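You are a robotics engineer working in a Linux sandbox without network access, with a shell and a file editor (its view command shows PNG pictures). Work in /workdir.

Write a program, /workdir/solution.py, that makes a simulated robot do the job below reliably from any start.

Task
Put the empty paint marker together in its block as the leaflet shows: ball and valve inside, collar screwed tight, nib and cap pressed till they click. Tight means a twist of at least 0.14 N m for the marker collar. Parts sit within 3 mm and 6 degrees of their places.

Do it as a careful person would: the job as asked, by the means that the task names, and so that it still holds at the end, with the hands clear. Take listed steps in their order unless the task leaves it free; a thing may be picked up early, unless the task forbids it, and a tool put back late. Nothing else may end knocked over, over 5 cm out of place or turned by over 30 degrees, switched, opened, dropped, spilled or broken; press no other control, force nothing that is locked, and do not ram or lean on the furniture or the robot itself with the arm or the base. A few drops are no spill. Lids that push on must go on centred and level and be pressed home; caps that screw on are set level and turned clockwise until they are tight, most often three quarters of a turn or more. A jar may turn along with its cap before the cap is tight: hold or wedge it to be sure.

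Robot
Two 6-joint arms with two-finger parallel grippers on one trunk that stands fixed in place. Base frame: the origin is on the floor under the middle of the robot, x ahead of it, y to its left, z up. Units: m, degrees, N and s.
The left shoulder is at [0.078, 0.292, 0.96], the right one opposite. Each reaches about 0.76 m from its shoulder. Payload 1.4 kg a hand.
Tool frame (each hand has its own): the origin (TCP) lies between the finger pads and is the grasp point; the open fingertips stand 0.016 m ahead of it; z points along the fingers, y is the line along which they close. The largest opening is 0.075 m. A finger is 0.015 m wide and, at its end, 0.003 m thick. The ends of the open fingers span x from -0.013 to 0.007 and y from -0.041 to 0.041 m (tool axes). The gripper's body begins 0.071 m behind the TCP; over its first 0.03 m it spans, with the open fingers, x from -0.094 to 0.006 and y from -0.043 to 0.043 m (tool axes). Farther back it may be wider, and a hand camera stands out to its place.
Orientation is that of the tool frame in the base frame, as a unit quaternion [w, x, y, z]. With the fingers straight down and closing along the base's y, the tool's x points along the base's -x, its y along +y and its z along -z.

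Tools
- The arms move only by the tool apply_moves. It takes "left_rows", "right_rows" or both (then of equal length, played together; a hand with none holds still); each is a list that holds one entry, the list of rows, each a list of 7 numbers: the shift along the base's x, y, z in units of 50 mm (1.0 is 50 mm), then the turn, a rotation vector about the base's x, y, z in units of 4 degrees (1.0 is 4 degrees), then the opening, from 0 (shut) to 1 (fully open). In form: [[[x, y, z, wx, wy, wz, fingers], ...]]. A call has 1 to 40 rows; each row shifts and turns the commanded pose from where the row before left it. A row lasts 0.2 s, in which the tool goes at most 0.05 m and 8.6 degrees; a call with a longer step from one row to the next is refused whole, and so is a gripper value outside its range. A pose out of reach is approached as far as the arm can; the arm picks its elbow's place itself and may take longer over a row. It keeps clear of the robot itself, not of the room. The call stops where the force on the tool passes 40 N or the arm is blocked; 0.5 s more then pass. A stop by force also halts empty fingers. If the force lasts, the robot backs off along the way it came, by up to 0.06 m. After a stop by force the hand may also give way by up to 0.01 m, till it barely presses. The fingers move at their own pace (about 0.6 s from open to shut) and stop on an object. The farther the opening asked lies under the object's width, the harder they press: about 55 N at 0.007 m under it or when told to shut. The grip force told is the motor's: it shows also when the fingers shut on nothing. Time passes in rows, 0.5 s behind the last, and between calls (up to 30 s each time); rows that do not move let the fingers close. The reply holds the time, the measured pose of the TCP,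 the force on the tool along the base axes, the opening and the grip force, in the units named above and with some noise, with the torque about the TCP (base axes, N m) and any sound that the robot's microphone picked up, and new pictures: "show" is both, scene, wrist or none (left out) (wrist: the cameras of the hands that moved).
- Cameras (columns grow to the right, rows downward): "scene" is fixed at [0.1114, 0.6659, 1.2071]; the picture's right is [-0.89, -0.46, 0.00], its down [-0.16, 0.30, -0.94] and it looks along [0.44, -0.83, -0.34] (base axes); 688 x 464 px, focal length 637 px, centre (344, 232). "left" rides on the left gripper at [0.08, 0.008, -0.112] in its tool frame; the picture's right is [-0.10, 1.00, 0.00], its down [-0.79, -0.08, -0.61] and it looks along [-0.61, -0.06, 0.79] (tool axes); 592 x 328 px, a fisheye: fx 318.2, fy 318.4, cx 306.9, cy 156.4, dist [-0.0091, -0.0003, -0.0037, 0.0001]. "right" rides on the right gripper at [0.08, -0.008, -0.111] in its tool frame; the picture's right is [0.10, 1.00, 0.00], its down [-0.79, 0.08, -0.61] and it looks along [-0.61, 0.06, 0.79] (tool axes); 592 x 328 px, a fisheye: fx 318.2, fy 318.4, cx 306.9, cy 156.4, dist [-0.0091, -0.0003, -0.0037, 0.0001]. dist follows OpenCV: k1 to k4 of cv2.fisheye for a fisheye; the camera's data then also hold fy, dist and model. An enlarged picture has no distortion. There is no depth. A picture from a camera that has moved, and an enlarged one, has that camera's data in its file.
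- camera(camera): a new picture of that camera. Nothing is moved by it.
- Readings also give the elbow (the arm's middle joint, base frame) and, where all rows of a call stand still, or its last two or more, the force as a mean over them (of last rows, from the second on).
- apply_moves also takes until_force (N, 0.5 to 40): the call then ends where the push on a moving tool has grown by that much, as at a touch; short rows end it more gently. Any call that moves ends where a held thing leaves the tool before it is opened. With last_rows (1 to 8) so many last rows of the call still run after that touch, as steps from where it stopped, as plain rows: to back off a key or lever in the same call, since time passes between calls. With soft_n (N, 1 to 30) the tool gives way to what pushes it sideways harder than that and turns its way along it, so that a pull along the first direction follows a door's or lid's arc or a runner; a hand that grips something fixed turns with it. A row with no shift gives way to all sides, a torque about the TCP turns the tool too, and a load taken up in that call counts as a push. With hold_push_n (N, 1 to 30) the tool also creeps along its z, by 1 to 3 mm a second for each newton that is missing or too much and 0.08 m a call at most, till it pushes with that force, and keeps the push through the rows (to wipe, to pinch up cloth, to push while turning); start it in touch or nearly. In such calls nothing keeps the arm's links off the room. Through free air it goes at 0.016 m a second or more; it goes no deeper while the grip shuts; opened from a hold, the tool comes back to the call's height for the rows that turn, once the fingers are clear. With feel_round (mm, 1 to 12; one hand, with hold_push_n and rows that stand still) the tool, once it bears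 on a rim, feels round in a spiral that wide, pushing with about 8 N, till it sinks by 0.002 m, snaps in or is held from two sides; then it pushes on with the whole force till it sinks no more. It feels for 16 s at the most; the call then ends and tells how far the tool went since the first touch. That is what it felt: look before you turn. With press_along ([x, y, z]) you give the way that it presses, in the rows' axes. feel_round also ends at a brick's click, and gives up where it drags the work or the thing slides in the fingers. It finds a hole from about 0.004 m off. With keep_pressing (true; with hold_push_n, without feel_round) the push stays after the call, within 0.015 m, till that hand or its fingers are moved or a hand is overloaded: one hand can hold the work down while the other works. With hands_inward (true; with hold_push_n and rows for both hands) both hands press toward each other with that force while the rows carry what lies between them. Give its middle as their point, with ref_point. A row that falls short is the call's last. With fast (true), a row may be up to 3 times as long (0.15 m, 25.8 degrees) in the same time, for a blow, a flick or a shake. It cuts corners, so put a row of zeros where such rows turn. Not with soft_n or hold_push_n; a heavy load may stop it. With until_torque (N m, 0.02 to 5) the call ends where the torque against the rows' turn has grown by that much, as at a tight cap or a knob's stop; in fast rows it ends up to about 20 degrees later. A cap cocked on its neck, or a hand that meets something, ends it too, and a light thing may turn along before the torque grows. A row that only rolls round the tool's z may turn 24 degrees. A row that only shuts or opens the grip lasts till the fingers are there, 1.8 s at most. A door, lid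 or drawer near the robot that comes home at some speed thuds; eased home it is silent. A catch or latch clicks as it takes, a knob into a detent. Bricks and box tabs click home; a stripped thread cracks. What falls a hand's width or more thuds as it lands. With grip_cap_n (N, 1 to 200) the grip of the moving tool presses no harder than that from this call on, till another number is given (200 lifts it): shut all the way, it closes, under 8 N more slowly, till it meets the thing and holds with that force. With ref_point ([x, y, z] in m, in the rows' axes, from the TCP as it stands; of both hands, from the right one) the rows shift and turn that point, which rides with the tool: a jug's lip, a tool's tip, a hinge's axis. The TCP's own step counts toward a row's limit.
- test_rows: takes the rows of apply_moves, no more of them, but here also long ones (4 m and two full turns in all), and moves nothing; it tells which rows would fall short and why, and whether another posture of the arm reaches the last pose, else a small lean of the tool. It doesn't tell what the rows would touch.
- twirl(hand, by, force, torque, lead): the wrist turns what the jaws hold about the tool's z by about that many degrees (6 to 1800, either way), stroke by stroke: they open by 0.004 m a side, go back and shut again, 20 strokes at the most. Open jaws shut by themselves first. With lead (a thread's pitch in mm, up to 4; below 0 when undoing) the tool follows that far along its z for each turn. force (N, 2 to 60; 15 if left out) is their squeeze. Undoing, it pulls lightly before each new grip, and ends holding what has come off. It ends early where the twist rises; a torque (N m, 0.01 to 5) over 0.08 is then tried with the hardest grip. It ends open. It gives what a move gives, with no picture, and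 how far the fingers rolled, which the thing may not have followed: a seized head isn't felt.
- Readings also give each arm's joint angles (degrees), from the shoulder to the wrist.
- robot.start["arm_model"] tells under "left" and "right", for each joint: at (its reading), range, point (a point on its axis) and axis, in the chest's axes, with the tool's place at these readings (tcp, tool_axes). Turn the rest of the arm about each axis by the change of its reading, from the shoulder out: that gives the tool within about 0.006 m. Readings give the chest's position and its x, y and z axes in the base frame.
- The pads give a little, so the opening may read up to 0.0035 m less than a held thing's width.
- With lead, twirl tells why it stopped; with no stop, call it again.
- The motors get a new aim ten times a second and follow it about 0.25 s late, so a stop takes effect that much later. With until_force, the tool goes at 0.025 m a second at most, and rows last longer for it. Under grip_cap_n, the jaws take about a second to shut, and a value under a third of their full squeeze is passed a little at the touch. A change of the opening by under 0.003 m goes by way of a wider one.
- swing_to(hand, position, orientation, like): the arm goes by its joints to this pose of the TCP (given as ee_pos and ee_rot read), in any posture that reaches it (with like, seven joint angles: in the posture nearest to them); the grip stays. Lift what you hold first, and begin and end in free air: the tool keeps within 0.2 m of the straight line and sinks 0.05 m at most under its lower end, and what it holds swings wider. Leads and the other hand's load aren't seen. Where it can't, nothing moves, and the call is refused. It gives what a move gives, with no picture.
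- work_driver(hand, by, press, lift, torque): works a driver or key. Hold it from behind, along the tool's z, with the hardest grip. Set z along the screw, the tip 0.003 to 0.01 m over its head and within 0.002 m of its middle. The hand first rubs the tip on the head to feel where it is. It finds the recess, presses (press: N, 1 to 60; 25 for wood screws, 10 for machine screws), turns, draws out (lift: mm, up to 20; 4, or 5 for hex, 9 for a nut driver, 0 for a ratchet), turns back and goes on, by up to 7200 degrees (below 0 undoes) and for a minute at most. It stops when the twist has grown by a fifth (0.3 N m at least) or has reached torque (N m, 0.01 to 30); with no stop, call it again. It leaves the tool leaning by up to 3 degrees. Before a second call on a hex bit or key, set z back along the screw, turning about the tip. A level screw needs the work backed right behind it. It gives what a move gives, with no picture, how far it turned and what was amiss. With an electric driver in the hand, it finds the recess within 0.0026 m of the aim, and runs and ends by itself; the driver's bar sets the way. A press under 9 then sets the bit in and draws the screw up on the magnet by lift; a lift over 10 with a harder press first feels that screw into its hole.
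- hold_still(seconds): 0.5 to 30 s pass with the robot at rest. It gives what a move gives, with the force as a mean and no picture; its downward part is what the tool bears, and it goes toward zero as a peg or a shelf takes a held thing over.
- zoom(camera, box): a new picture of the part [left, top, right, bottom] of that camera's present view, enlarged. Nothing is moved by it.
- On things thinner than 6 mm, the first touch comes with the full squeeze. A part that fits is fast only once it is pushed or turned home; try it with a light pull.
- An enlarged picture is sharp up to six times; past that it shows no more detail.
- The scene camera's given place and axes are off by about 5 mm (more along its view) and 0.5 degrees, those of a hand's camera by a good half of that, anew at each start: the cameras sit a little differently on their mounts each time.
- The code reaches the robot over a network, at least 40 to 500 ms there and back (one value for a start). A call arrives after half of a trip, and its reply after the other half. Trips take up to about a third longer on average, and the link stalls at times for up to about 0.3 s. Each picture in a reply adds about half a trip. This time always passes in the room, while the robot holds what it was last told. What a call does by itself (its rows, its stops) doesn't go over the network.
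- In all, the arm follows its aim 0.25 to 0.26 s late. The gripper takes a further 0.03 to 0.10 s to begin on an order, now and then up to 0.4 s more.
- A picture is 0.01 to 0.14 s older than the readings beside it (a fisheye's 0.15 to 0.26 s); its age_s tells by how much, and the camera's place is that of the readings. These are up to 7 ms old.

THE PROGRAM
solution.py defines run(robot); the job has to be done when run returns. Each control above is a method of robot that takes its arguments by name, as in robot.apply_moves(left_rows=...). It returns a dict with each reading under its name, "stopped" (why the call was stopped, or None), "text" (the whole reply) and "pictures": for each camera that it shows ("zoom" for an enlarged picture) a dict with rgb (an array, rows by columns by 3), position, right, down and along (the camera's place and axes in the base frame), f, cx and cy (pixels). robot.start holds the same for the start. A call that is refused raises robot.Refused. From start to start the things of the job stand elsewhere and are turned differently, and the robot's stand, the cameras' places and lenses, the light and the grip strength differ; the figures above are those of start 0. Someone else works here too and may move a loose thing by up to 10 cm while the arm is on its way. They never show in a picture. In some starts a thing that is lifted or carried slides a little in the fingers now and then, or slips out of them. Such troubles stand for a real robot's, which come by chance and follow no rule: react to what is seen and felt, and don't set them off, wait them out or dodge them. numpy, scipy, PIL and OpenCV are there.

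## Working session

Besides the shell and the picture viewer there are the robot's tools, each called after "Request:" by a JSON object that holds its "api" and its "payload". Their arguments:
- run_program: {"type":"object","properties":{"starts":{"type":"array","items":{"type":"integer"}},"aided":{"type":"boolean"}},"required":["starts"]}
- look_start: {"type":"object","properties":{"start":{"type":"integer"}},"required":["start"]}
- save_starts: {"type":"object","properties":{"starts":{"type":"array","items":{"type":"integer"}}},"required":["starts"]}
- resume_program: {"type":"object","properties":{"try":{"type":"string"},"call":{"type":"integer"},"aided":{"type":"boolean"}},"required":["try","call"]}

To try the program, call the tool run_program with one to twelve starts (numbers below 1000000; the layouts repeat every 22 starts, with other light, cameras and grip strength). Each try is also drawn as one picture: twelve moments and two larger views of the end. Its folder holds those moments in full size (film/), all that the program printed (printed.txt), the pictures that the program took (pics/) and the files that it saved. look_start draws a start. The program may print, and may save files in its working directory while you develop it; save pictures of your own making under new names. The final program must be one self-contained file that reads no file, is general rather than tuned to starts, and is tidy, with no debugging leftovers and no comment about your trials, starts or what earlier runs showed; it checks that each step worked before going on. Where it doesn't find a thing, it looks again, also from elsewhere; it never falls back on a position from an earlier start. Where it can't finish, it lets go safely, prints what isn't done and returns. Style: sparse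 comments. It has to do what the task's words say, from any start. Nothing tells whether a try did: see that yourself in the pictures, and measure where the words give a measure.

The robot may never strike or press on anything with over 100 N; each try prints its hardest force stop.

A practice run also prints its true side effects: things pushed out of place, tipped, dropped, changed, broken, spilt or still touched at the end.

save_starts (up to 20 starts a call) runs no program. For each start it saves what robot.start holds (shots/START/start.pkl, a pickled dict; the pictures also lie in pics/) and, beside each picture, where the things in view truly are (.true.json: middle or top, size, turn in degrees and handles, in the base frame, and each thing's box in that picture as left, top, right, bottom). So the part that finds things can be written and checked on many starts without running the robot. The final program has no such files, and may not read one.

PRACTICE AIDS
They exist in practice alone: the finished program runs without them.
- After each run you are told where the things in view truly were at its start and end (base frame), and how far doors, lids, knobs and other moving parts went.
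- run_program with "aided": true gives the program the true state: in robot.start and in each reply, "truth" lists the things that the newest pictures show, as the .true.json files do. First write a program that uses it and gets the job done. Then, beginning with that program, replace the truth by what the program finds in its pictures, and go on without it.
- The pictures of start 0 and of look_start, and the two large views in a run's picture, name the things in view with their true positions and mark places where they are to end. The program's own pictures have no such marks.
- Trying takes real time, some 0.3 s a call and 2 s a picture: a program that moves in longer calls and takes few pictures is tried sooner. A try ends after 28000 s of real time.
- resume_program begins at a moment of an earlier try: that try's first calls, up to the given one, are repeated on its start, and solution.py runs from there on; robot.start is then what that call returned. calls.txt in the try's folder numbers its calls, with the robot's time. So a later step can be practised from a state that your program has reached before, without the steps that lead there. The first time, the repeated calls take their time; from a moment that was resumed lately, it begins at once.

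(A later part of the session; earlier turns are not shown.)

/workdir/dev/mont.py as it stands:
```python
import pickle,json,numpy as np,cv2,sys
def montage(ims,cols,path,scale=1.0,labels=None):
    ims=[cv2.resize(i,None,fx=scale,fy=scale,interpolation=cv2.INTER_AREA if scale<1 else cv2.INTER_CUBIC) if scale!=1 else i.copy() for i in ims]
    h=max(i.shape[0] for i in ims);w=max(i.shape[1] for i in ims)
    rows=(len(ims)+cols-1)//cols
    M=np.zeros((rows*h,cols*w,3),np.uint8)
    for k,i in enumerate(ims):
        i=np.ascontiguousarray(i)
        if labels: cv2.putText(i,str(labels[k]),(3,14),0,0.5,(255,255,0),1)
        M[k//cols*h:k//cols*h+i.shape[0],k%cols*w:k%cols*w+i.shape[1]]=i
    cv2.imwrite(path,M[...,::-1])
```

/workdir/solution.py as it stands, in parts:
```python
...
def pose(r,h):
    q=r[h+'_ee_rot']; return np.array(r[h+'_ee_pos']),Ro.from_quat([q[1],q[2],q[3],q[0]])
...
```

View /workdir/dev/m1.png

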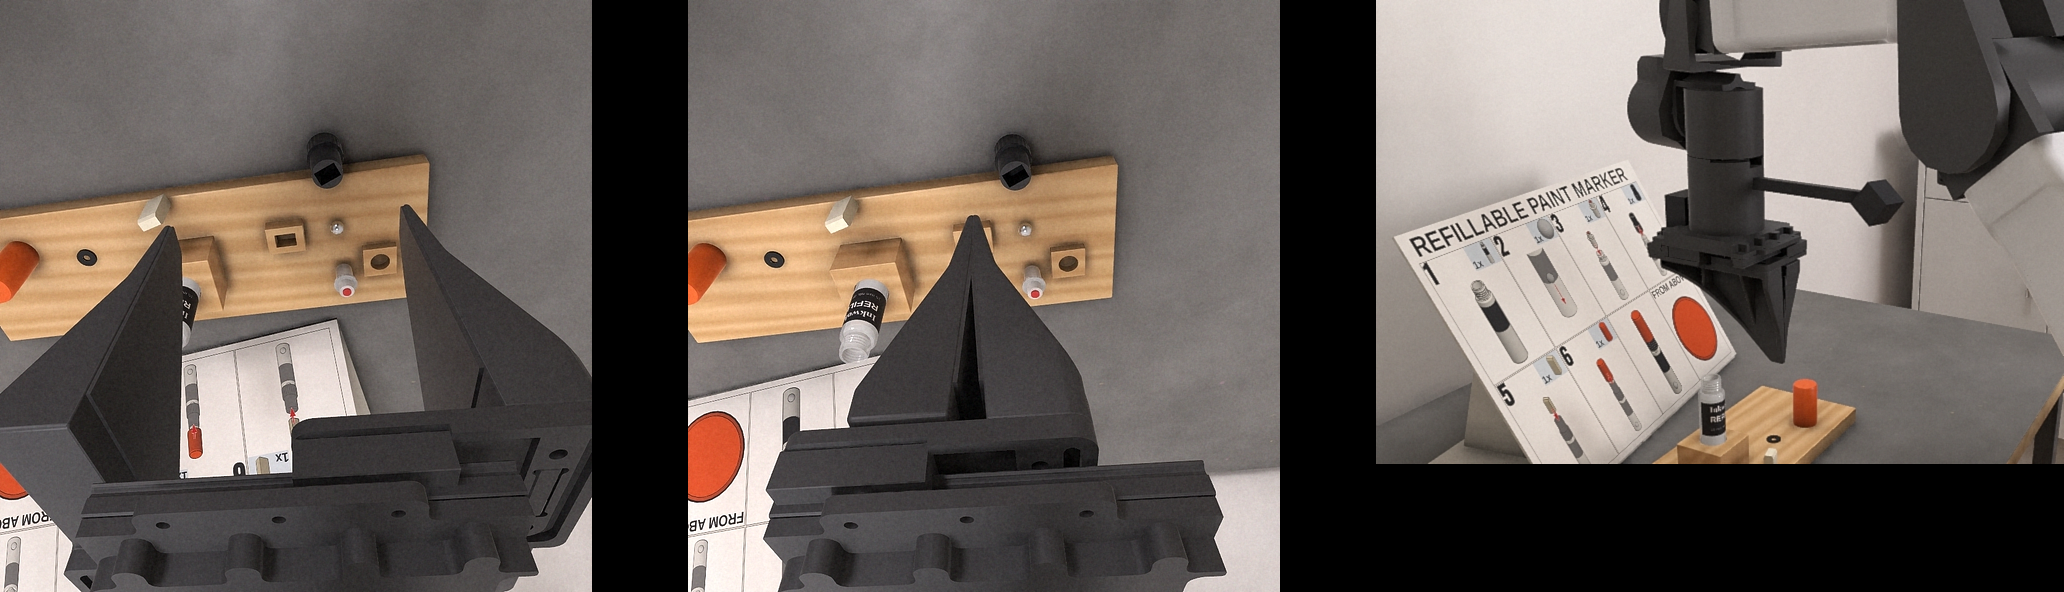

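```bash
cd /workdir; cat > dev/kin.py <<'E'
import math

import cv2
import numpy as np
from scipy.spatial.transform import Rotation

UP = np.array([0.0, 0.0, 1.0])
DEG = math.pi / 180


def unit(v):
    v = np.asarray(v, float)
    return v / (np.linalg.norm(v, axis=-1, keepdims=True) + 1e-12)


def rot(v):
    return cv2.Rodrigues(np.asarray(v, float))[0]


def rotvec(R):
    return Rotation.from_matrix(R).as_rotvec()


def frame(R=None, p=(0, 0, 0)):
    T = np.eye(4)
    if R is not None:
        T[:3, :3] = R
    T[:3, 3] = p
    return T


def inv(T):
    return frame(T[:3, :3].T, -T[:3, :3].T @ T[:3, 3])


def apply(T, pts):
    return np.asarray(pts, float) @ T[:3, :3].T + T[:3, 3]


def gap(A, B):
    """Shift and turn that lead from pose A to pose B."""
    return np.r_[B[:3, 3] - A[:3, 3], rotvec(B[:3, :3] @ A[:3, :3].T)]


def nudge(T, d):
    return frame(rot(d[3:]) @ T[:3, :3], T[:3, 3] + d[:3])


class Kinematics:
    JOINTS = [0, 1, 3, 4, 5, 6]

    def __init__(self, model, chest):
        j = self.JOINTS
        self.at = np.radians(model['at'])[j]
        self.low, self.high = np.radians(model['range'])[j].T
        self.point = np.array(model['point'])[j] + chest
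        self.axis = unit(np.array(model['axis'])[j])
        u, _, vt = np.linalg.svd(np.array(model['tool_axes']).T)
        self.tool = frame(u @ vt, np.array(model['tcp']) + chest)
        p = self.point
        self.sense = np.sign(self.axis[0, 2])
        self.offset = np.linalg.norm((p[1] - p[0])[:2])
        self.upper, self.fore = np.linalg.norm(p[2] - p[1]), np.linalg.norm(p[3] - p[2])
        self.bend = math.acos((p[3] - p[2])[2] / self.fore) - self.at[1] - self.at[2]
        wrist = p[5] + self.axis[5] * ((p[4] - p[5]) @ self.axis[5])
        self.link = np.linalg.norm(wrist - p[3])
        self.wrist = apply(inv(self.tool), wrist)

    def links(self, q):
        T, out = np.eye(4), []
        for a, p, d in zip(self.axis, self.point, q - self.at):
            R = rot(a * d)
            T = T @ frame(R, p - R @ p)
            out.append(T)
        return np.array(out)

    def fk(self, q):
        return self.links(q)[-1] @ self.tool

    def chain(self, q):
        L = self.links(q)
        axes = np.einsum('nij,nj->ni', L[:, :3, :3], self.axis)
        points = np.einsum('nij,nj->ni', L[:, :3, :3], self.point) + L[:, :3, 3]
        return L[-1] @ self.tool, axes, points

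    def jacobian(self, q):
        T, axes, points = self.chain(q)
        return T, np.vstack([np.cross(axes, T[:3, 3] - points).T, axes.T])

    def rough_ik(self, T):
        w = apply(T, self.wrist)
        dx, dy = (w - self.point[0])[:2]
        yaw = math.atan2(dy, dx)
        R = rot(-yaw * UP) @ T[:3, :3]
        side = math.asin(np.clip(R[1, 2], -1, 1))
        pitch = math.atan2(R[0, 2], R[2, 2]) % (2 * math.pi)
        roll = math.atan2(R[1, 0], R[1, 1])
        r = math.hypot(dx, dy) - self.offset - self.link * math.sin(pitch)
        h = w[2] - self.point[1, 2] - self.link * math.cos(pitch)
        c = (r * r + h * h - self.upper ** 2 - self.fore ** 2) / (2 * self.upper * self.fore)
        if abs(c) >= 1:
            return None
        elbow = math.acos(c)
        q1 = math.atan2(r, h) - math.atan2(self.fore * math.sin(elbow), self.upper + self.fore * c)
        q2 = elbow - self.bend
        s = self.sense
        return np.array([s * yaw, q1, q2, pitch - q1 - q2, math.pi / 2 - s * side, s * roll])

    def ik(self, T, q=None):
        q = self.rough_ik(T) if q is None else q
        if q is None:
            return None
        for _ in range(3):
            now, J = self.jacobian(q)
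            q = q + np.linalg.solve(J.T @ J + 1e-7 * np.eye(6), J.T @ gap(now, T))
        return q


def read_pose(reply, hand):
    w, x, y, z = reply[hand + '_ee_rot']
    return frame(Rotation.from_quat([x, y, z, w]).as_matrix(), reply[hand + '_ee_pos'])
E
cat > dev/e1.py <<'E'
import pickle
def run(robot):
    h='left'; s=robot.start
    K=Kinematics(s['arm_model'][h],np.array([0,0,0.96]))
    cmd=read_pose(s,h); log=[]
    def go(qs,tag=''):
        nonlocal cmd
        rows=[]
        for q in qs:
            T=K.fk(q); d=gap(cmd,T); cmd=T
            rows.append(list(d[:3]/0.05)+list(d[3:]/DEG/4)+[1])
        r=robot.apply_moves(left_rows=[rows])
        log.append((tag,qs[-1],{k:v for k,v in r.items() if k.startswith(h) or k=='clock'}))
    q0=K.ik(cmd)
    R0=np.diag([-1.,1,-1])
    T=frame(rot(-25*DEG*UP)@rot([0,-35*DEG,0])@R0,[0.5,0.08,0.97])
    q1=K.ik(T)
    go([q0+(q1-q0)*t for t in np.linspace(0,1,14)[1:]],'go')
    q=q1.copy()
    for s_ in [1]*20+[-1]*30+[1]*20:
        q=q+s_*0.1*DEG*np.array([1,1,-1,1,1,1]); go([q],'step')
    rng=np.random.default_rng(0)
    for mode in range(4):
      for k in range(8):
        qt=q1+rng.normal(size=6)*1.5*DEG
        go([(q+qt)/2,qt],'move'); q=qt
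        sg=np.array([1,1,-1,1,1,1])*DEG
        if mode==0: amp=[a*(-1)**i for i,a in enumerate(np.linspace(1.5,0,16))]
        if mode==1: amp=np.repeat([a*(-1)**i for i,a in enumerate(np.linspace(1.2,0,13))],2)
        if mode==2: amp=[a*(-1)**i for i,a in enumerate(np.linspace(1.5,0,39))]
        if mode==3: amp=[a*(-1)**i for i,a in enumerate(np.linspace(1.5,0,8))]
        go([q+a*sg for a in amp],'dither%d'%mode)
    pickle.dump((robot.start['arm_model'],log),open('log.pkl','wb'))
E
cat dev/kin.py dev/e1.py > solution.py
python3 - <<'E'
import sys,pickle;sys.path.insert(0,'dev')
from kin import *
np.set_printoptions(precision=3,suppress=True,linewidth=200)
s=pickle.load(open('shots/11/start.pkl','rb'))
rng=np.random.default_rng(0)
for h in ['left','right']:
    K=Kinematics(s['arm_model'][h],np.array([0,0,0.96]))
    print(K.offset,K.upper,K.fore,K.bend/DEG,K.link,K.wrist, s[h+'_joint angles'],s[h+'_ee_rot'])
    for i in range(2):
        q=K.at+rng.normal(size=6)*0.3
        print((K.rough_ik(K.fk(q))-q)/DEG,(K.ik(K.fk(q))-q)/DEG)
E
```

```text
0.02002123872291622 0.2640109846199586 0.25217676340218187 -13.76700158436426 0.07400421556995715 [-0.044 -0.    -0.166] [6.1, 0.5, 0.0, 96.1, 83.2, 89.9, 5.9] [0.001, 0.002, 1.0, -0.001]
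[-0.003  0.007 -0.008 -0.001 -0.008  0.007] [-0. -0. -0.  0.  0. -0.]
[-0.005  0.007 -0.011  0.003 -0.006  0.005] [-0.  0. -0.  0.  0. -0.]
0.020000999975001255 0.26403615282760046 0.2522790716646943 -13.752110035418447 0.07401500747989496 [-0.044 -0.    -0.166] [0.4, 26.6, 0.0, 93.6, 59.4, 90.7, -0.6] [0.003, -0.009, 1.0, -0.006]
[ 0.004 -0.004  0.003  0.    -0.002  0.006] [ 0. -0. -0.  0.  0.  0.]
[ 0.004 -0.004  0.005 -0.001 -0.001  0.006] [ 0. -0.  0.  0.  0.  0.]
```

Request:
{"api": "run_program", "payload": {"starts": [0]}}

```text
start 0: the program ran to its end; ended at 257 s after 135 calls; force stops 0; side effects: none; picture: runs/005_start0/film.png
truly, at the start (base frame, m): mixing ball middle [0.538, 0.167, 0.763], turned -108.0 degrees; marker valve middle [0.582, 0.169, 0.775], turned 52.0 degrees; marker collar middle [0.481, 0.163, 0.762], turned 114.0 degrees; felt nib middle [0.498, 0.032, 0.775], turned -74.0 degrees; jumbo marker cap middle [0.53, -0.098, 0.782], turned -72.0 degrees; empty marker barrel middle [0.56, 0.04, 0.81], turned -90.0 degrees; marker filling board middle [0.56, 0.04, 0.767], turned -90.0 degrees
truly, at the end (base frame, m): mixing ball middle [0.538, 0.167, 0.763], turned -108.0 degrees; marker valve middle [0.582, 0.169, 0.775], turned 52.0 degrees; marker collar middle [0.481, 0.163, 0.762], turned 114.0 degrees; felt nib middle [0.498, 0.032, 0.775], turned -74.0 degrees; jumbo marker cap middle [0.53, -0.098, 0.782], turned -72.0 degrees; empty marker barrel middle [0.56, 0.04, 0.81], turned -90.0 degrees; marker filling board middle [0.56, 0.04, 0.767], turned -90.0 degrees; paint marker leaflet middle [0.784, -0.032, 0.873], turned -80.0 degrees
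```

```bash
cd /workdir; d=$(ls -d runs/* | tail -1); ls $d; cat > dev/a1.py <<'E'
import sys,pickle,glob;sys.path.insert(0,'dev')
from kin import *
np.set_printoptions(precision=2,suppress=True,linewidth=200)
am,log=pickle.load(open(glob.glob(sys.argv[1]+'/**/log.pkl',recursive=True)[0],'rb'))
K=Kinematics(am['left'],np.array([0,0,0.96]))
E=[];TQ=[];D=[];P=[];Q=[]
for tag,qc,r in log:
    T=read_pose(r,'left');q=K.ik(T);_,J=K.jacobian(q)
    tq=J.T@np.r_[r['left_force'],r['left_torque']]
    E.append((q-qc)/DEG);TQ.append(tq);D.append(q/DEG-np.array(r['left_joint angles'])[K.JOINTS]);P.append(gap(K.fk(qc),T)[:3]*1000);Q.append(q/DEG)
E=np.array(E);TQ=np.array(TQ);P=np.array(P);Q=np.array(Q);tags=np.array([l[0] for l in log])
print('ik vs read',np.mean(D,0),np.std(D,0))
for j in range(6):
    c=np.polyfit(E[:,j]*DEG,TQ[:,j],1);print(j,c,np.std(TQ[:,j]-np.polyval(c,E[:,j]*DEG)))
for t in sorted(set(tags)):
    m=tags==t; print(t,m.sum(),'joint',E[m].mean(0),E[m].std(0),'pos',P[m].mean(0),P[m].std(0))
im=np.full((900,900,3),255,np.uint8)
m=np.where(tags=='step')[0]
if len(m):
  for j in range(6):
    qc=np.array([log[i][1][j]/DEG for i in m]);b=qc[0]
    for v,c in((qc,(0,0,255)),(Q[m,j],(0,0,0))):
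        cv2.polylines(im,[np.c_[np.arange(len(m))*6+10+450*(j%2),150+300*(j//2)-(v-b)*70].astype(np.int32)],False,c)
  cv2.imwrite('dev/m1.png',im)
E
python3 dev/a1.py $d
```

```text
calls.txt
film
film.png
log.pkl
pics
printed.txt
solution.py
ik vs read [-0.02  0.02 -0.03  0.02 -0.02 -0.01] [0.04 0.05 0.09 0.09 0.06 0.05]
0 [19.2  -0.01] 0.24447198049659288
1 [-13.9    0.14] 0.4012350465800092
2 [56.79 -0.15] 0.48598415973429526
3 [-15.04   0.13] 0.6658646387723045
4 [-1.37  0.  ] 0.08549657217388794
5 [ 3.68 -0.01] 0.035494948477352434
dither0 8 joint [0.1  0.48 0.16 0.12 0.18 0.09] [0.04 0.73 0.35 0.26 0.23 0.1 ] pos [-1.02  0.14 -5.19] [1.94 1.02 6.07]
dither1 8 joint [ 0.04  0.25  0.06  0.16  0.06 -0.03] [0.04 0.49 0.35 0.26 0.09 0.1 ] pos [-0.82  0.29 -2.64] [0.63 0.47 4.52]
dither2 8 joint [ 0.09 -0.02  0.57 -0.09  0.11  0.04] [0.07 0.66 0.14 0.31 0.18 0.12] pos [-1.82  0.42 -3.26] [0.8  0.74 5.6 ]
dither3 8 joint [0.18 0.56 0.16 0.36 0.14 0.2 ] [0.1  0.73 0.59 0.41 0.23 0.15] pos [-2.16 -0.29 -6.35] [0.83 1.12 6.26]
go 1 joint [-0.67 -1.39  1.51  1.89 -0.66  0.96] [0. 0. 0. 0. 0. 0.] pos [-10.8   8.8  -1.1] [0. 0. 0.]
move 32 joint [0.06 0.27 0.22 0.12 0.1  0.04] [0.33 1.15 0.95 1.07 0.78 0.65] pos [-1.18  0.31 -3.92] [4.82 4.18 9.57]
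step 70 joint [-0.08 -0.23  0.39  0.08 -0.14  0.04] [0.33 0.98 0.87 0.67 0.53 0.41] pos [-1.55  1.03 -0.65] [1.7  2.01 3.79]
```

View /workdir/dev/m1.png

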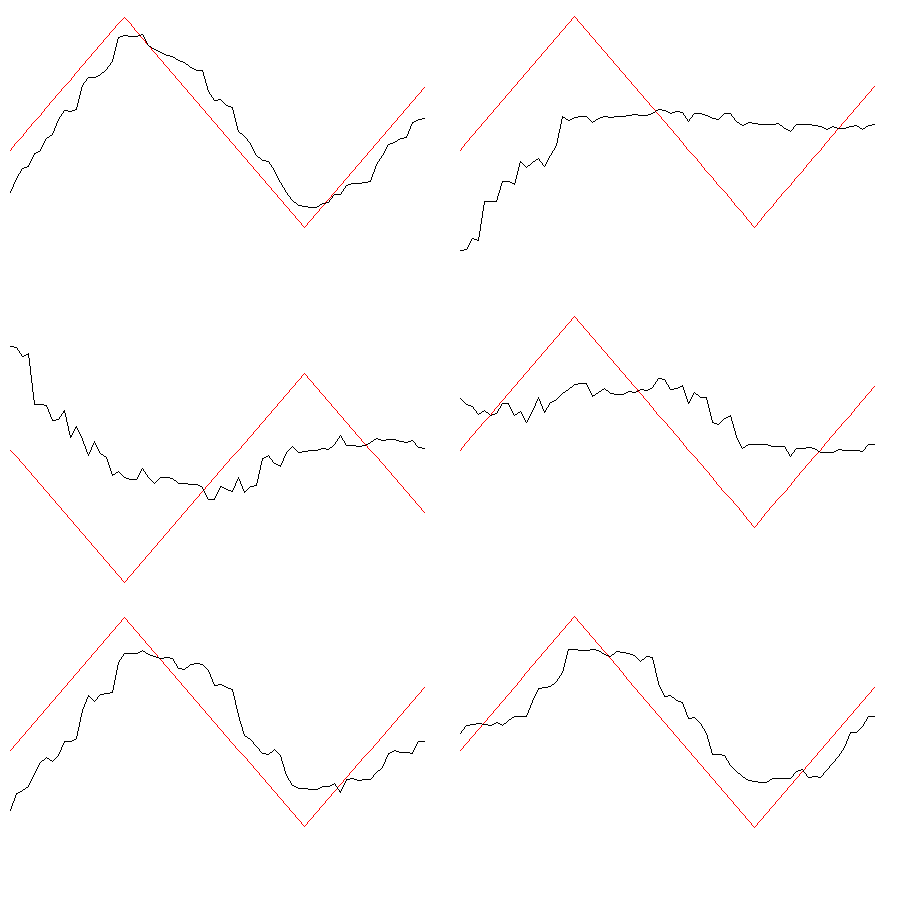

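```bash
cd /workdir; cat >> dev/kin.py <<'E'


def read_joints(kin, reply, hand):
    """Joint angles, sharpened by the finer reading of the tool's pose."""
    q = np.radians(reply[hand + '_joint angles'])[kin.JOINTS]
    T, J = kin.jacobian(q)
    w = np.r_[[1 / 0.00012] * 3, [1 / (0.05 * DEG)] * 3]
    A = J * w[:, None]
    return q + np.linalg.solve(A.T @ A + np.eye(6) / (0.032 * DEG) ** 2, A.T @ (w * gap(T, read_pose(reply, hand))))
E
cat > dev/e1.py <<'E'
import pickle
def run(robot):
    h='left'; s=robot.start
    K=Kinematics(s['arm_model'][h],np.array([0,0,0.96]))
    cmd=read_pose(s,h); log=[]
    def go(qs,tag=''):
        nonlocal cmd
        rows=[]
        for q in qs:
            T=K.fk(q); d=gap(cmd,T); cmd=T
            rows.append(list(d[:3]/0.05)+list(d[3:]/DEG/4)+[1])
        r=robot.apply_moves(left_rows=[rows])
        log.append((tag,qs[-1],{k:v for k,v in r.items() if k.startswith(h) or k=='clock'}))
    q0=K.ik(cmd)
    R0=np.diag([-1.,1,-1])
    T=frame(rot(-25*DEG*UP)@rot([0,-35*DEG,0])@R0,[0.5,0.08,0.97])
    q1=K.ik(T)
    go([q0+(q1-q0)*t for t in np.linspace(0,1,14)[1:]],'go')
    q=q1.copy()
    for s_ in [1]*16+[0]*6+[-1]*32+[0]*6+[1]*24:
        q=q+s_*0.2*DEG*np.array([1,1,-1,1,1,1]); go([q],'step')
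    rng=np.random.default_rng(0)
    for mode in range(3):
      for k in range(8):
        qt=q1+rng.normal(size=6)*1.5*DEG
        go([(q+qt)/2,qt],'move'); q=qt
        sg=np.array([.8,2.6,-2.6,2,1.2,1.2])*DEG
        if mode==0: amp=[a*(-1)**i for i,a in enumerate(np.linspace(1.3,0.4,15))]+[0]
        if mode==1: amp=np.repeat([a*(-1)**i for i,a in enumerate(np.linspace(1,0.3,12))]+[0],2)
        if mode==2: amp=[a*(-1)**i for i,a in enumerate(np.linspace(1.3,0.4,30))]+[0]
        go([q+a*sg for a in amp],'dither%d'%mode)
    pickle.dump((robot.start['arm_model'],log),open('log.pkl','wb'))
E
cat dev/kin.py dev/e1.py > solution.py
sed -i "s/q=K.ik(T);/q=read_joints(K,r,'left');/; s/\*70\]/*40]/; s/len(m))\*6/len(m))*5/" dev/a1.py
cat >> dev/a1.py <<'E'
W=np.array([np.r_[r['left_force'],r['left_torque']] for _,_,r in log])
A,*_=np.linalg.lstsq(np.c_[E*DEG,np.ones(len(E))],W,rcond=None)
print(A.T); print('res',(W-np.c_[E*DEG,np.ones(len(E))]@A).std(0))
_,J=K.jacobian(log[0][1]);print(J.T@A[:6].T); print(J)
E
```

```text
(no output)
```

Request:
{"api": "run_program", "payload": {"starts": [0]}}

```text
start 0: the program ran to its end; ended at 229 s after 133 calls; force stops 0; side effects: none; picture: runs/006_start0/film.png
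truly, at the start (base frame, m): mixing ball middle [0.538, 0.167, 0.763], turned -108.0 degrees; marker valve middle [0.582, 0.169, 0.775], turned 52.0 degrees; marker collar middle [0.481, 0.163, 0.762], turned 114.0 degrees; felt nib middle [0.498, 0.032, 0.775], turned -74.0 degrees; jumbo marker cap middle [0.53, -0.098, 0.782], turned -72.0 degrees; empty marker barrel middle [0.56, 0.04, 0.81], turned -90.0 degrees; marker filling board middle [0.56, 0.04, 0.767], turned -90.0 degrees
truly, at the end (base frame, m): mixing ball middle [0.538, 0.167, 0.763], turned -108.0 degrees; marker valve middle [0.582, 0.169, 0.775], turned 52.0 degrees; marker collar middle [0.481, 0.163, 0.762], turned 114.0 degrees; felt nib middle [0.498, 0.032, 0.775], turned -74.0 degrees; jumbo marker cap middle [0.53, -0.098, 0.782], turned -72.0 degrees; empty marker barrel middle [0.56, 0.04, 0.81], turned -90.0 degrees; marker filling board middle [0.56, 0.04, 0.767], turned -90.0 degrees; paint marker leaflet middle [0.784, -0.032, 0.873], turned -80.0 degrees
```

```bash
cd /workdir; d=$(ls -d runs/* | tail -1); python3 dev/a1.py $d
```

```text
ik vs read [-0.01  0.   -0.01 -0.01  0.    0.  ] [0.03 0.02 0.02 0.02 0.02 0.01]
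0 [19.41 -0.02] 0.2749426718718848
1 [-14.36   0.23] 0.3618118403193333
2 [58.02 -0.08] 0.5287231227770222
3 [-27.31   0.15] 0.7183916101589658
4 [-2.16  0.01] 0.09366966261071373
5 [ 3.9  -0.01] 0.03598950988368837
dither0 8 joint [0.11 0.59 0.08 0.04 0.24 0.18] [0.11 0.18 0.2  0.15 0.21 0.07] pos [-0.48 -0.2  -5.39] [1.05 0.86 1.92]
dither1 8 joint [-0.07  0.01  0.31 -0.1  -0.04 -0.03] [0.06 0.14 0.3  0.12 0.03 0.05] pos [-0.49  0.85 -1.84] [0.96 0.56 1.91]
dither2 8 joint [ 0.08  0.27  0.52 -0.12  0.14  0.12] [0.07 0.18 0.21 0.15 0.18 0.1 ] pos [-1.58  0.35 -5.19] [0.56 0.51 1.11]
go 1 joint [-0.66 -1.47  1.55  1.86 -0.6   0.94] [0. 0. 0. 0. 0. 0.] pos [-10.8   8.8  -0.7] [0. 0. 0.]
move 24 joint [ 0.04  0.28  0.17 -0.    0.16  0.09] [0.34 1.25 0.84 1.04 0.81 0.63] pos [-0.44  0.32 -3.46] [5.22 4.46 9.55]
step 84 joint [-0.05 -0.04  0.38 -0.01 -0.08 -0.03] [0.41 1.34 1.07 0.89 0.69 0.55] pos [-1.1   0.84 -2.05] [1.43 2.38 6.24]
[[-97.97  93.67 -74.   -16.59  24.14   3.59  -0.08]
 [ 22.28 -33.04  55.17   1.3  -22.12  -3.24   0.02]
 [-36.11   1.7  -53.69   1.12  18.53 -13.08  -0.14]
 [ -2.05  -0.2   -0.77   1.41   1.33  -1.2    0.01]
 [  0.12   0.14   0.68   1.82  -0.61   0.75  -0.  ]
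 [  0.19  -0.37  -0.32   0.12   1.4    1.74  -0.  ]]
res [1.13 0.73 0.66 0.02 0.02 0.02]
[[ 11.57  -5.71  -7.67   2.95   3.02  -1.11]
 [ 15.25   0.22  24.69   1.58  -8.37   6.35]
 [ 34.01 -22.84  39.81   5.35 -13.63   3.71]
 [ 24.51 -22.01  25.91   5.57  -8.83   0.42]
 [ -5.42   1.61   1.66  -0.6    0.52  -0.4 ]
 [  2.18  -0.58  -0.53   0.07   0.75   2.3 ]]
[[-0.22  0.01 -0.2  -0.2   0.07 -0.02]
 [-0.44 -0.    0.1   0.1   0.15 -0.04]
 [-0.   -0.47 -0.35 -0.1   0.    0.  ]
 [ 0.    0.45  0.45  0.45  0.73 -0.52]
 [ 0.    0.89  0.89  0.89 -0.37  0.24]
 [-1.    0.   -0.    0.    0.57  0.82]]
```

View /workdir/dev/m1.png

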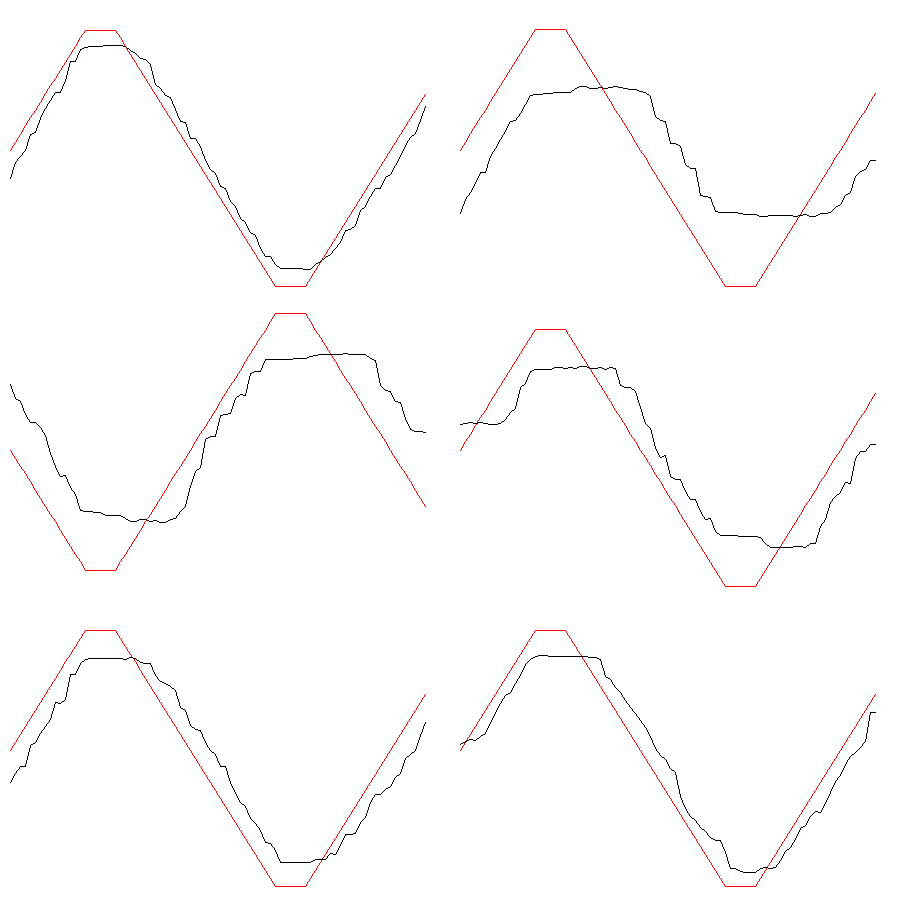

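```bash
cd /workdir; cat > dev/e2.py <<'E'
import pickle
np.set_printoptions(precision=2,suppress=True,linewidth=200)
DOWN=np.diag([-1.,1,-1])
class A0:
    def __init__(s,robot,h):
        s.robot,s.h=robot,h
        s.K=Kinematics(robot.start['arm_model'][h],np.array([0,0,0.96]))
        s.q=read_joints(s.K,robot.start,h); s.cmd=s.K.fk(s.q); s.o=1.
        s.play=np.array([[.4,1.2,.9,.95,.7,.6],[.4,1.3,1.3,.95,.7,.6]])*DEG
        s.log=[]; s.dir=np.zeros(6)
    def send(s,qs):
        rows=[]
        for q in qs:
            T=s.K.fk(q); d=gap(s.cmd,T); s.cmd=T
            n=int(max(np.linalg.norm(d[:3])/0.049,np.linalg.norm(d[3:])/DEG/8.5))+1
            rows+=[list(d[:3]/0.05/n)+list(d[3:]/DEG/4/n)+[s.o]]*n
        for i in range(0,len(rows),40):
            r=s.robot.apply_moves(**{s.h+'_rows':[rows[i:i+40]]})
            if r['stopped']: print('STOP',r['text'])
        s.r=r; s.q=read_joints(s.K,r,s.h)
    def go(s,qt,hold=2,tag='',mask=None):
        q0=s.q.copy(); dq=qt-q0
        sg=np.sign(dq)*(abs(dq)>0.05*DEG)
        off=np.where(sg>0,s.play[0],s.play[1])*sg
        n=int(abs(dq).max()/DEG/4)+1
        s.send([q0+dq*t+off for t in np.linspace(0,1,n+1)[1:]]+[qt+off]*hold+[qt])
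        s.log.append((tag,hold,q0,qt,off,s.q.copy()))
        m=abs(s.q-q0)>0.2*DEG; s.dir[m]=np.sign(s.q-q0)[m]
def tool(az,tilt,p): return frame(rot(az*DEG*UP)@rot([0,-tilt*DEG,0])@DOWN,p)
def run(robot):
    TR={t['name']:t for t in robot.start['truth']}
    B=np.array(TR['marker filling board']['centre']); B[2]=0.758
    arms={h:A0(robot,h) for h in ('left','right')}
    pics=[]
    def zoom(cam,box,a,tag):
        r=robot.zoom(camera=cam,box=[float(b) for b in box]); p=r['pictures']['zoom']
        pics.append(dict(p,cam=cam,q=a.q.copy(),dir=a.dir.copy(),hand=a.h,tag=tag,o=a.r[a.h+'_opening']))
    def szoom(X,half,a,tag):
        p=robot.start['pictures']['scene']; d=X-p['position']
        u=p['cx']+p['f']*(d@p['right'])/(d@p['along']); v=p['cy']+p['f']*(d@p['down'])/(d@p['along']);k=p['f']*half/(d@p['along'])
        zoom('scene',[max(u-k,0),max(v-k,0),min(u+k,687),min(v+k,463)],a,tag)
    rng=np.random.default_rng(1)
    park=lambda a:a.go(a.K.ik(tool(0,15,[0.33,0.33 if a.h=='left' else -0.33,1.02])))
    for a in arms.values(): park(a)
    sc=robot.start['pictures']['scene']['position']
    if sc[2]<1.1:
        a=arms['left']; X=np.array([0.38,0.12,0.95]); az=math.atan2(*(X-sc)[[1,0]])/DEG
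        for d,o in ((90,1),(0,1),(0,0)):
            a.o=o; a.go(a.K.ik(tool(az+d,0,X)),hold=4); szoom(X+[0,0,0.11],0.16,a,'grip'); szoom(X+[0,0,0.025],0.06,a,'tip')
    for a in arms.values():
        rad=math.atan2(*(B-a.K.point[0])[[1,0]])/DEG
        n=0
        while n<14:
            az=rad+rng.uniform(-55,55); tilt=rng.uniform(5,45)
            T=tool(az,tilt,[0,0,0]); dist=rng.uniform(0.1,0.28)
            T[:3,3]=B+rng.normal(size=3)*[.02,.02,0]-T[:3,:3]@unit([-0.42,0,0.9])*(dist+0.14)-T[:3,:3]@[0.08,0,-0.112]
            q=a.K.ik(T)
            if T[2,3]<0.92 or T[0,3]<0.28 or q is None or (q<a.K.low+.08).any() or (q>a.K.high-.08).any() or q[2]<0.5: continue
            n+=1; a.o=float(n%2)
            a.go((a.q+q)/2-np.array([0,.1,0,0,0,0]),hold=n%3+1,tag='big')
            a.go(q,hold=n%3+1,tag='big'); a.go(q,hold=n%3+1,tag='fine')
            zoom(a.h,[143,0,471,328],a,'board')
            if n<3: zoom(a.h,[190,40,430,280],a,'fingers')
            if n>11:
                for sgn in (1,-1):
                    a.go(a.q+sgn*1.0*DEG*np.array([1,-1,1,-1,1,1]),tag='small'); zoom(a.h,[143,0,471,328],a,'board')
        park(a)
    pickle.dump((robot.start,TR,pics,{h:a.log for h,a in arms.items()}),open('log.pkl','wb'))
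E
cat dev/kin.py dev/e2.py > solution.py
```

```text
(no output)
```

Request:
{"api": "run_program", "payload": {"starts": [5,0,13], "aided": true}}

```text
start 5: the program ran to its end; ended at 251 s after 153 calls; force stops 0; side effects: none; picture: runs/007_start5/film.png
truly, at the start (base frame, m): mixing ball middle [0.366, -0.187, 0.763], turned -40.0 degrees; marker valve middle [0.34, -0.057, 0.757], turned -34.0 degrees; marker collar middle [0.496, -0.177, 0.753], turned 29.0 degrees; felt nib middle [0.407, 0.024, 0.745], turned -135.0 degrees; jumbo marker cap middle [0.623, -0.032, 0.753], turned -138.0 degrees; empty marker barrel middle [0.424, -0.085, 0.81], turned -135.0 degrees; marker filling board middle [0.424, -0.085, 0.767], turned -135.0 degrees; paint marker leaflet middle [0.664, -0.201, 0.873], turned -130.0 degrees
truly, at the end (base frame, m): mixing ball middle [0.366, -0.187, 0.763], turned -40.0 degrees; marker valve middle [0.34, -0.057, 0.757], turned -34.0 degrees; marker collar middle [0.496, -0.177, 0.753], turned 29.0 degrees; felt nib middle [0.407, 0.024, 0.745], turned -135.0 degrees; jumbo marker cap middle [0.623, -0.032, 0.753], turned -138.0 degrees; empty marker barrel middle [0.424, -0.085, 0.81], turned -135.0 degrees; marker filling board middle [0.424, -0.085, 0.767], turned -135.0 degrees; paint marker leaflet middle [0.664, -0.201, 0.873], turned -130.0 degrees

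start 0: the program ran to its end; ended at 219 s after 144 calls; force stops 0; side effects: none; picture: runs/007_start0/film.png
truly, at the start (base frame, m): mixing ball middle [0.538, 0.167, 0.763], turned -108.0 degrees; marker valve middle [0.582, 0.169, 0.775], turned 52.0 degrees; marker collar middle [0.481, 0.163, 0.762], turned 114.0 degrees; felt nib middle [0.498, 0.032, 0.775], turned -74.0 degrees; jumbo marker cap middle [0.53, -0.098, 0.782], turned -72.0 degrees; empty marker barrel middle [0.56, 0.04, 0.81], turned -90.0 degrees; marker filling board middle [0.56, 0.04, 0.767], turned -90.0 degrees
truly, at the end (base frame, m): mixing ball middle [0.538, 0.167, 0.763], turned -108.0 degrees; marker valve middle [0.582, 0.169, 0.775], turned 52.0 degrees; marker collar middle [0.481, 0.163, 0.762], turned 114.0 degrees; felt nib middle [0.498, 0.032, 0.775], turned -74.0 degrees; jumbo marker cap middle [0.53, -0.098, 0.782], turned -72.0 degrees; empty marker barrel middle [0.56, 0.04, 0.81], turned -90.0 degrees

start 13: the program ran to its end; ended at 208 s after 144 calls; force stops 0; side effects: none; picture: runs/007_start13/film.png
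truly, at the start (base frame, m): mixing ball middle [0.404, 0.17, 0.763], turned 9.0 degrees; marker valve middle [0.511, -0.023, 0.775], turned -43.0 degrees; marker collar middle [0.529, 0.148, 0.753], turned 140.0 degrees; felt nib middle [0.304, 0.037, 0.757], turned -117.0 degrees; jumbo marker cap middle [0.56, 0.011, 0.782], turned -158.0 degrees; empty marker barrel middle [0.438, 0.071, 0.81], turned -45.0 degrees; marker filling board middle [0.438, 0.071, 0.767], turned -45.0 degrees; paint marker leaflet middle [0.58, 0.296, 0.873], turned -51.0 degrees
truly, at the end (base frame, m): mixing ball middle [0.404, 0.17, 0.763], turned 9.0 degrees; marker valve middle [0.511, -0.023, 0.775], turned -43.0 degrees; marker collar middle [0.529, 0.148, 0.753], turned 140.0 degrees; felt nib middle [0.304, 0.037, 0.757], turned -117.0 degrees; jumbo marker cap middle [0.56, 0.011, 0.782], turned -158.0 degrees; paint marker leaflet middle [0.58, 0.296, 0.873], turned -51.0 degrees; empty marker barrel middle [0.438, 0.071, 0.81], turned -45.0 degrees; marker filling board middle [0.438, 0.071, 0.767], turned -45.0 degrees
```

```bash
cd /workdir; ls runs; python3 - <<'E'
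import sys,glob;sys.path.insert(0,'dev')
from mont import *
s,TR,pics,logs=pickle.load(open(glob.glob('runs/007_start5/log.pkl')[0],'rb'))
montage([p['rgb'] for p in pics[:6:2]]+[p['rgb'] for p in pics[1:6:2]],3,'dev/m1.png')
for p in pics[:6]: print(p['f'],p['cx'],p['cy'],np.degrees(p['q']).round(1))
E
```

```text
003_start5
004_start0
005_start0
006_start0
007_start0
007_start13
007_start5
963.7 306.7 350.8 [27.1 30.9 72.4 76.8 90.  22.2]
2523.6 248.6 239.1 [27.1 30.9 72.4 76.8 90.  22.2]
963.7 306.7 350.8 [ 35.1  26.2  79.4  74.5  90.  -59.3]
2523.6 248.6 239.1 [ 35.1  26.2  79.4  74.5  90.  -59.3]
963.7 306.7 350.8 [ 35.2  26.2  79.4  75.3  90.  -59.2]
2523.6 248.6 239.1 [ 35.2  26.2  79.4  75.3  90.  -59.2]
```

View /workdir/dev/m1.png

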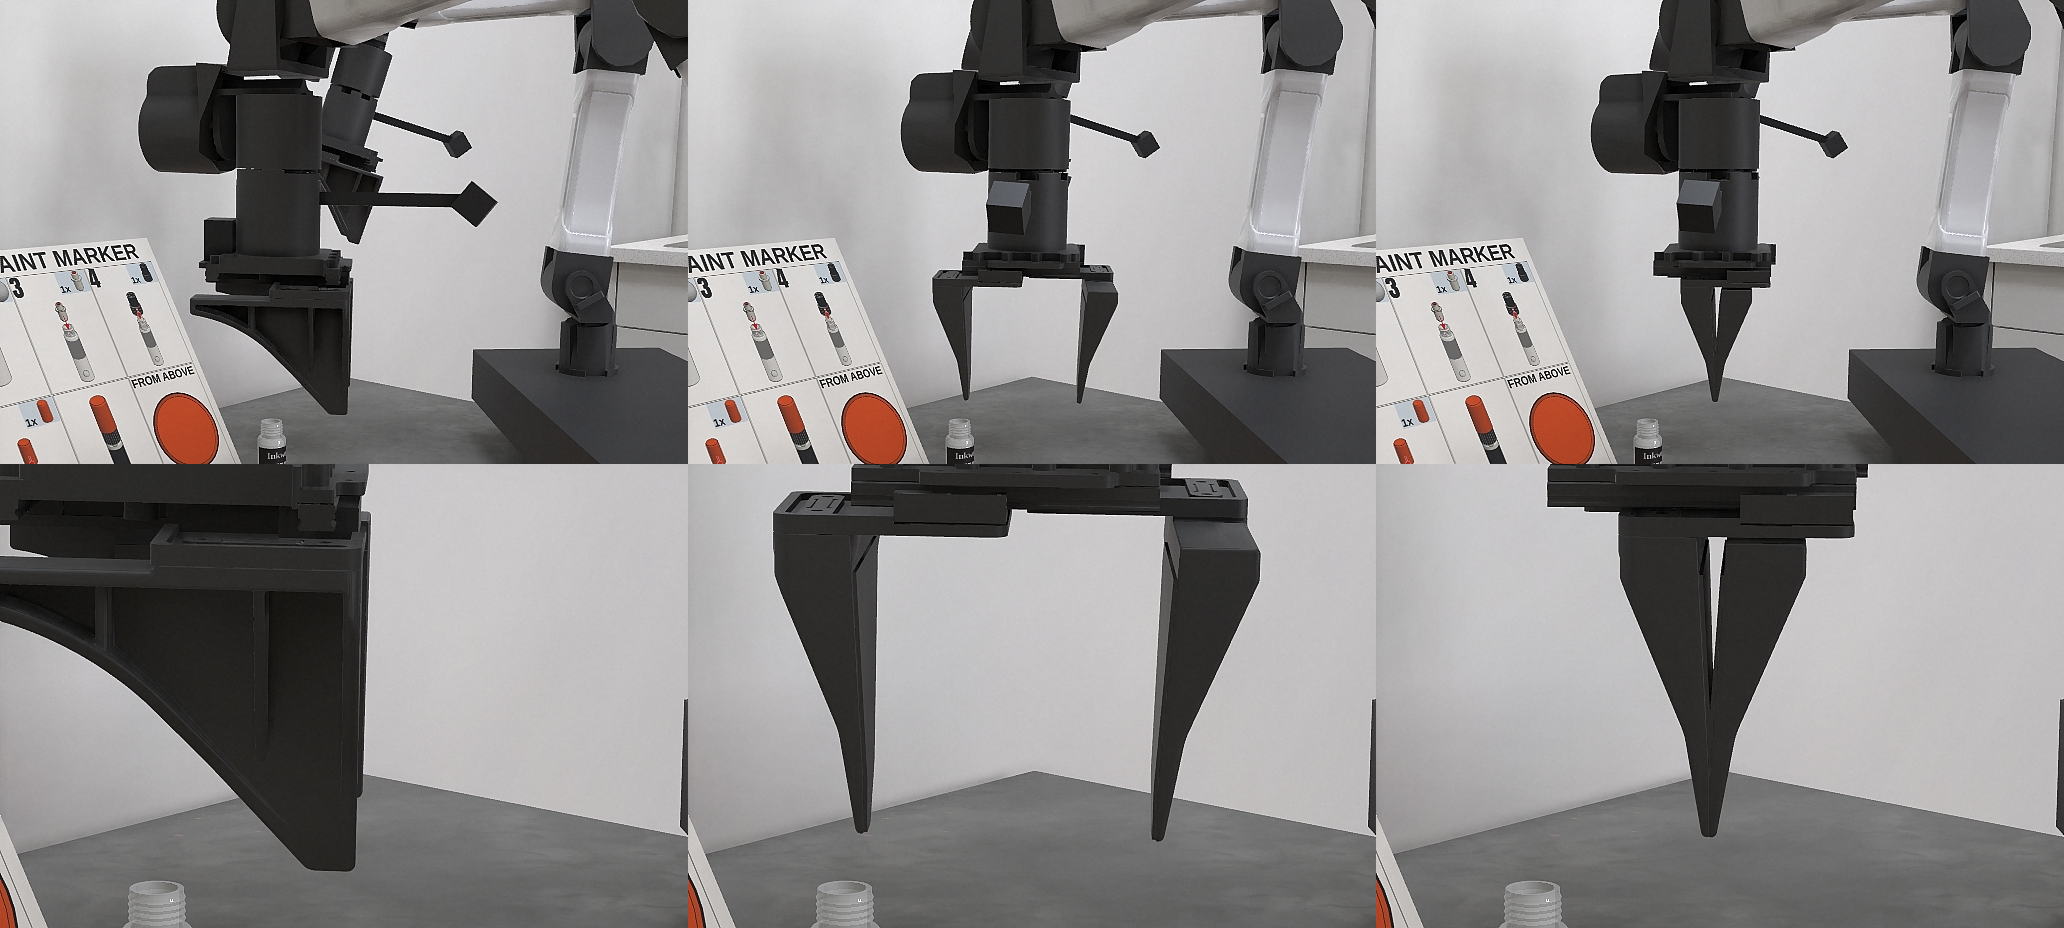

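```bash
cd /workdir; python3 - <<'E'
import sys,glob;sys.path.insert(0,'dev')
from mont import *
from kin import *
np.set_printoptions(precision=2,suppress=True,linewidth=200)
for st in (5,0,13):
    s,TR,pics,logs=pickle.load(open(f'runs/007_start{st}/log.pkl','rb'))
    for h,L in logs.items():
        for tag in ('big','fine','small'):
            X=[l for l in L if l[0]==tag]
            q0,qt,off,q=[np.array([l[i] for l in X])/DEG for i in (2,3,4,5)]
            lag=(qt+off-q)
            moved=abs(q-q0)>(0.15 if tag!='big' else 1)
            f=lambda m:np.array([lag[m[:,j],j].mean() if m[:,j].any() else 0 for j in range(6)])
            g=lambda m:np.array([lag[m[:,j],j].std() if m[:,j].any() else 0 for j in range(6)])
            if tag!='fine' : print(st,h[0],tag,f(moved&(off>0)),f(moved&(off<0)),'sd',(g(moved&(off>0))+g(moved&(off<0)))/2)
    if st==13: montage([p['rgb'] for p in pics if p['tag'] in('board','fingers')][1:36:6],3,'dev/m1.png',0.85)
E
```

```text
5 l big [0.48 1.19 1.04 0.79 0.82 0.8 ] [-0.44 -1.39 -1.09 -1.03 -0.9  -0.78] sd [0.14 0.28 0.39 0.26 0.15 0.21]
5 l small [0.34 1.46 1.2  0.85 0.73 0.51] [-0.47 -1.53 -1.33 -1.21 -0.74 -0.7 ] sd [0.06 0.17 0.22 0.15 0.04 0.15]
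5 r big [0.45 1.07 0.79 0.83 0.7  0.78] [-0.43 -1.16 -1.21 -0.86 -0.77 -0.9 ] sd [0.14 0.24 0.24 0.25 0.14 0.2 ]
5 r small [0.75 0.8  1.07 1.07 0.88 1.01] [-0.32 -1.23 -1.27 -0.99 -0.66 -0.62] sd [0.12 0.13 0.26 0.12 0.08 0.06]
0 l big [0.38 1.41 0.54 0.96 0.78 0.72] [-0.43 -1.3  -1.27 -0.69 -0.96 -0.82] sd [0.13 0.38 0.56 0.36 0.12 0.2 ]
0 l small [ 0.4   1.92 -0.5   1.13  0.81  0.63] [-0.39 -1.02 -1.6  -0.21 -0.87 -0.6 ] sd [0.06 0.18 0.44 0.35 0.07 0.07]
0 r big [0.39 1.09 0.6  1.03 0.58 0.76] [-0.61 -1.39 -1.18 -1.   -0.86 -1.05] sd [0.11 0.3  0.4  0.23 0.15 0.17]
0 r small [0.32 1.49 0.33 1.15 0.68 0.69] [-0.54 -1.4  -1.57 -0.55 -0.77 -0.83] sd [0.08 0.14 0.2  0.19 0.17 0.1 ]
13 l big [0.39 1.05 0.7  0.99 0.92 0.86] [-0.46 -1.12 -1.38 -0.57 -0.85 -0.95] sd [0.08 0.13 0.14 0.2  0.14 0.15]
13 l small [0.42 1.19 0.75 1.   0.93 0.76] [-0.56 -1.35 -1.48 -0.65 -0.95 -0.86] sd [0.07 0.19 0.16 0.15 0.11 0.07]
13 r big [0.44 1.33 0.66 1.16 0.82 0.92] [-0.35 -1.2  -1.52 -0.83 -0.65 -0.7 ] sd [0.09 0.22 0.28 0.29 0.13 0.16]
13 r small [0.44 1.49 0.47 1.08 0.81 0.74] [-0.34 -1.34 -1.61 -0.82 -0.68 -0.62] sd [0.04 0.19 0.27 0.2  0.08 0.05]
```

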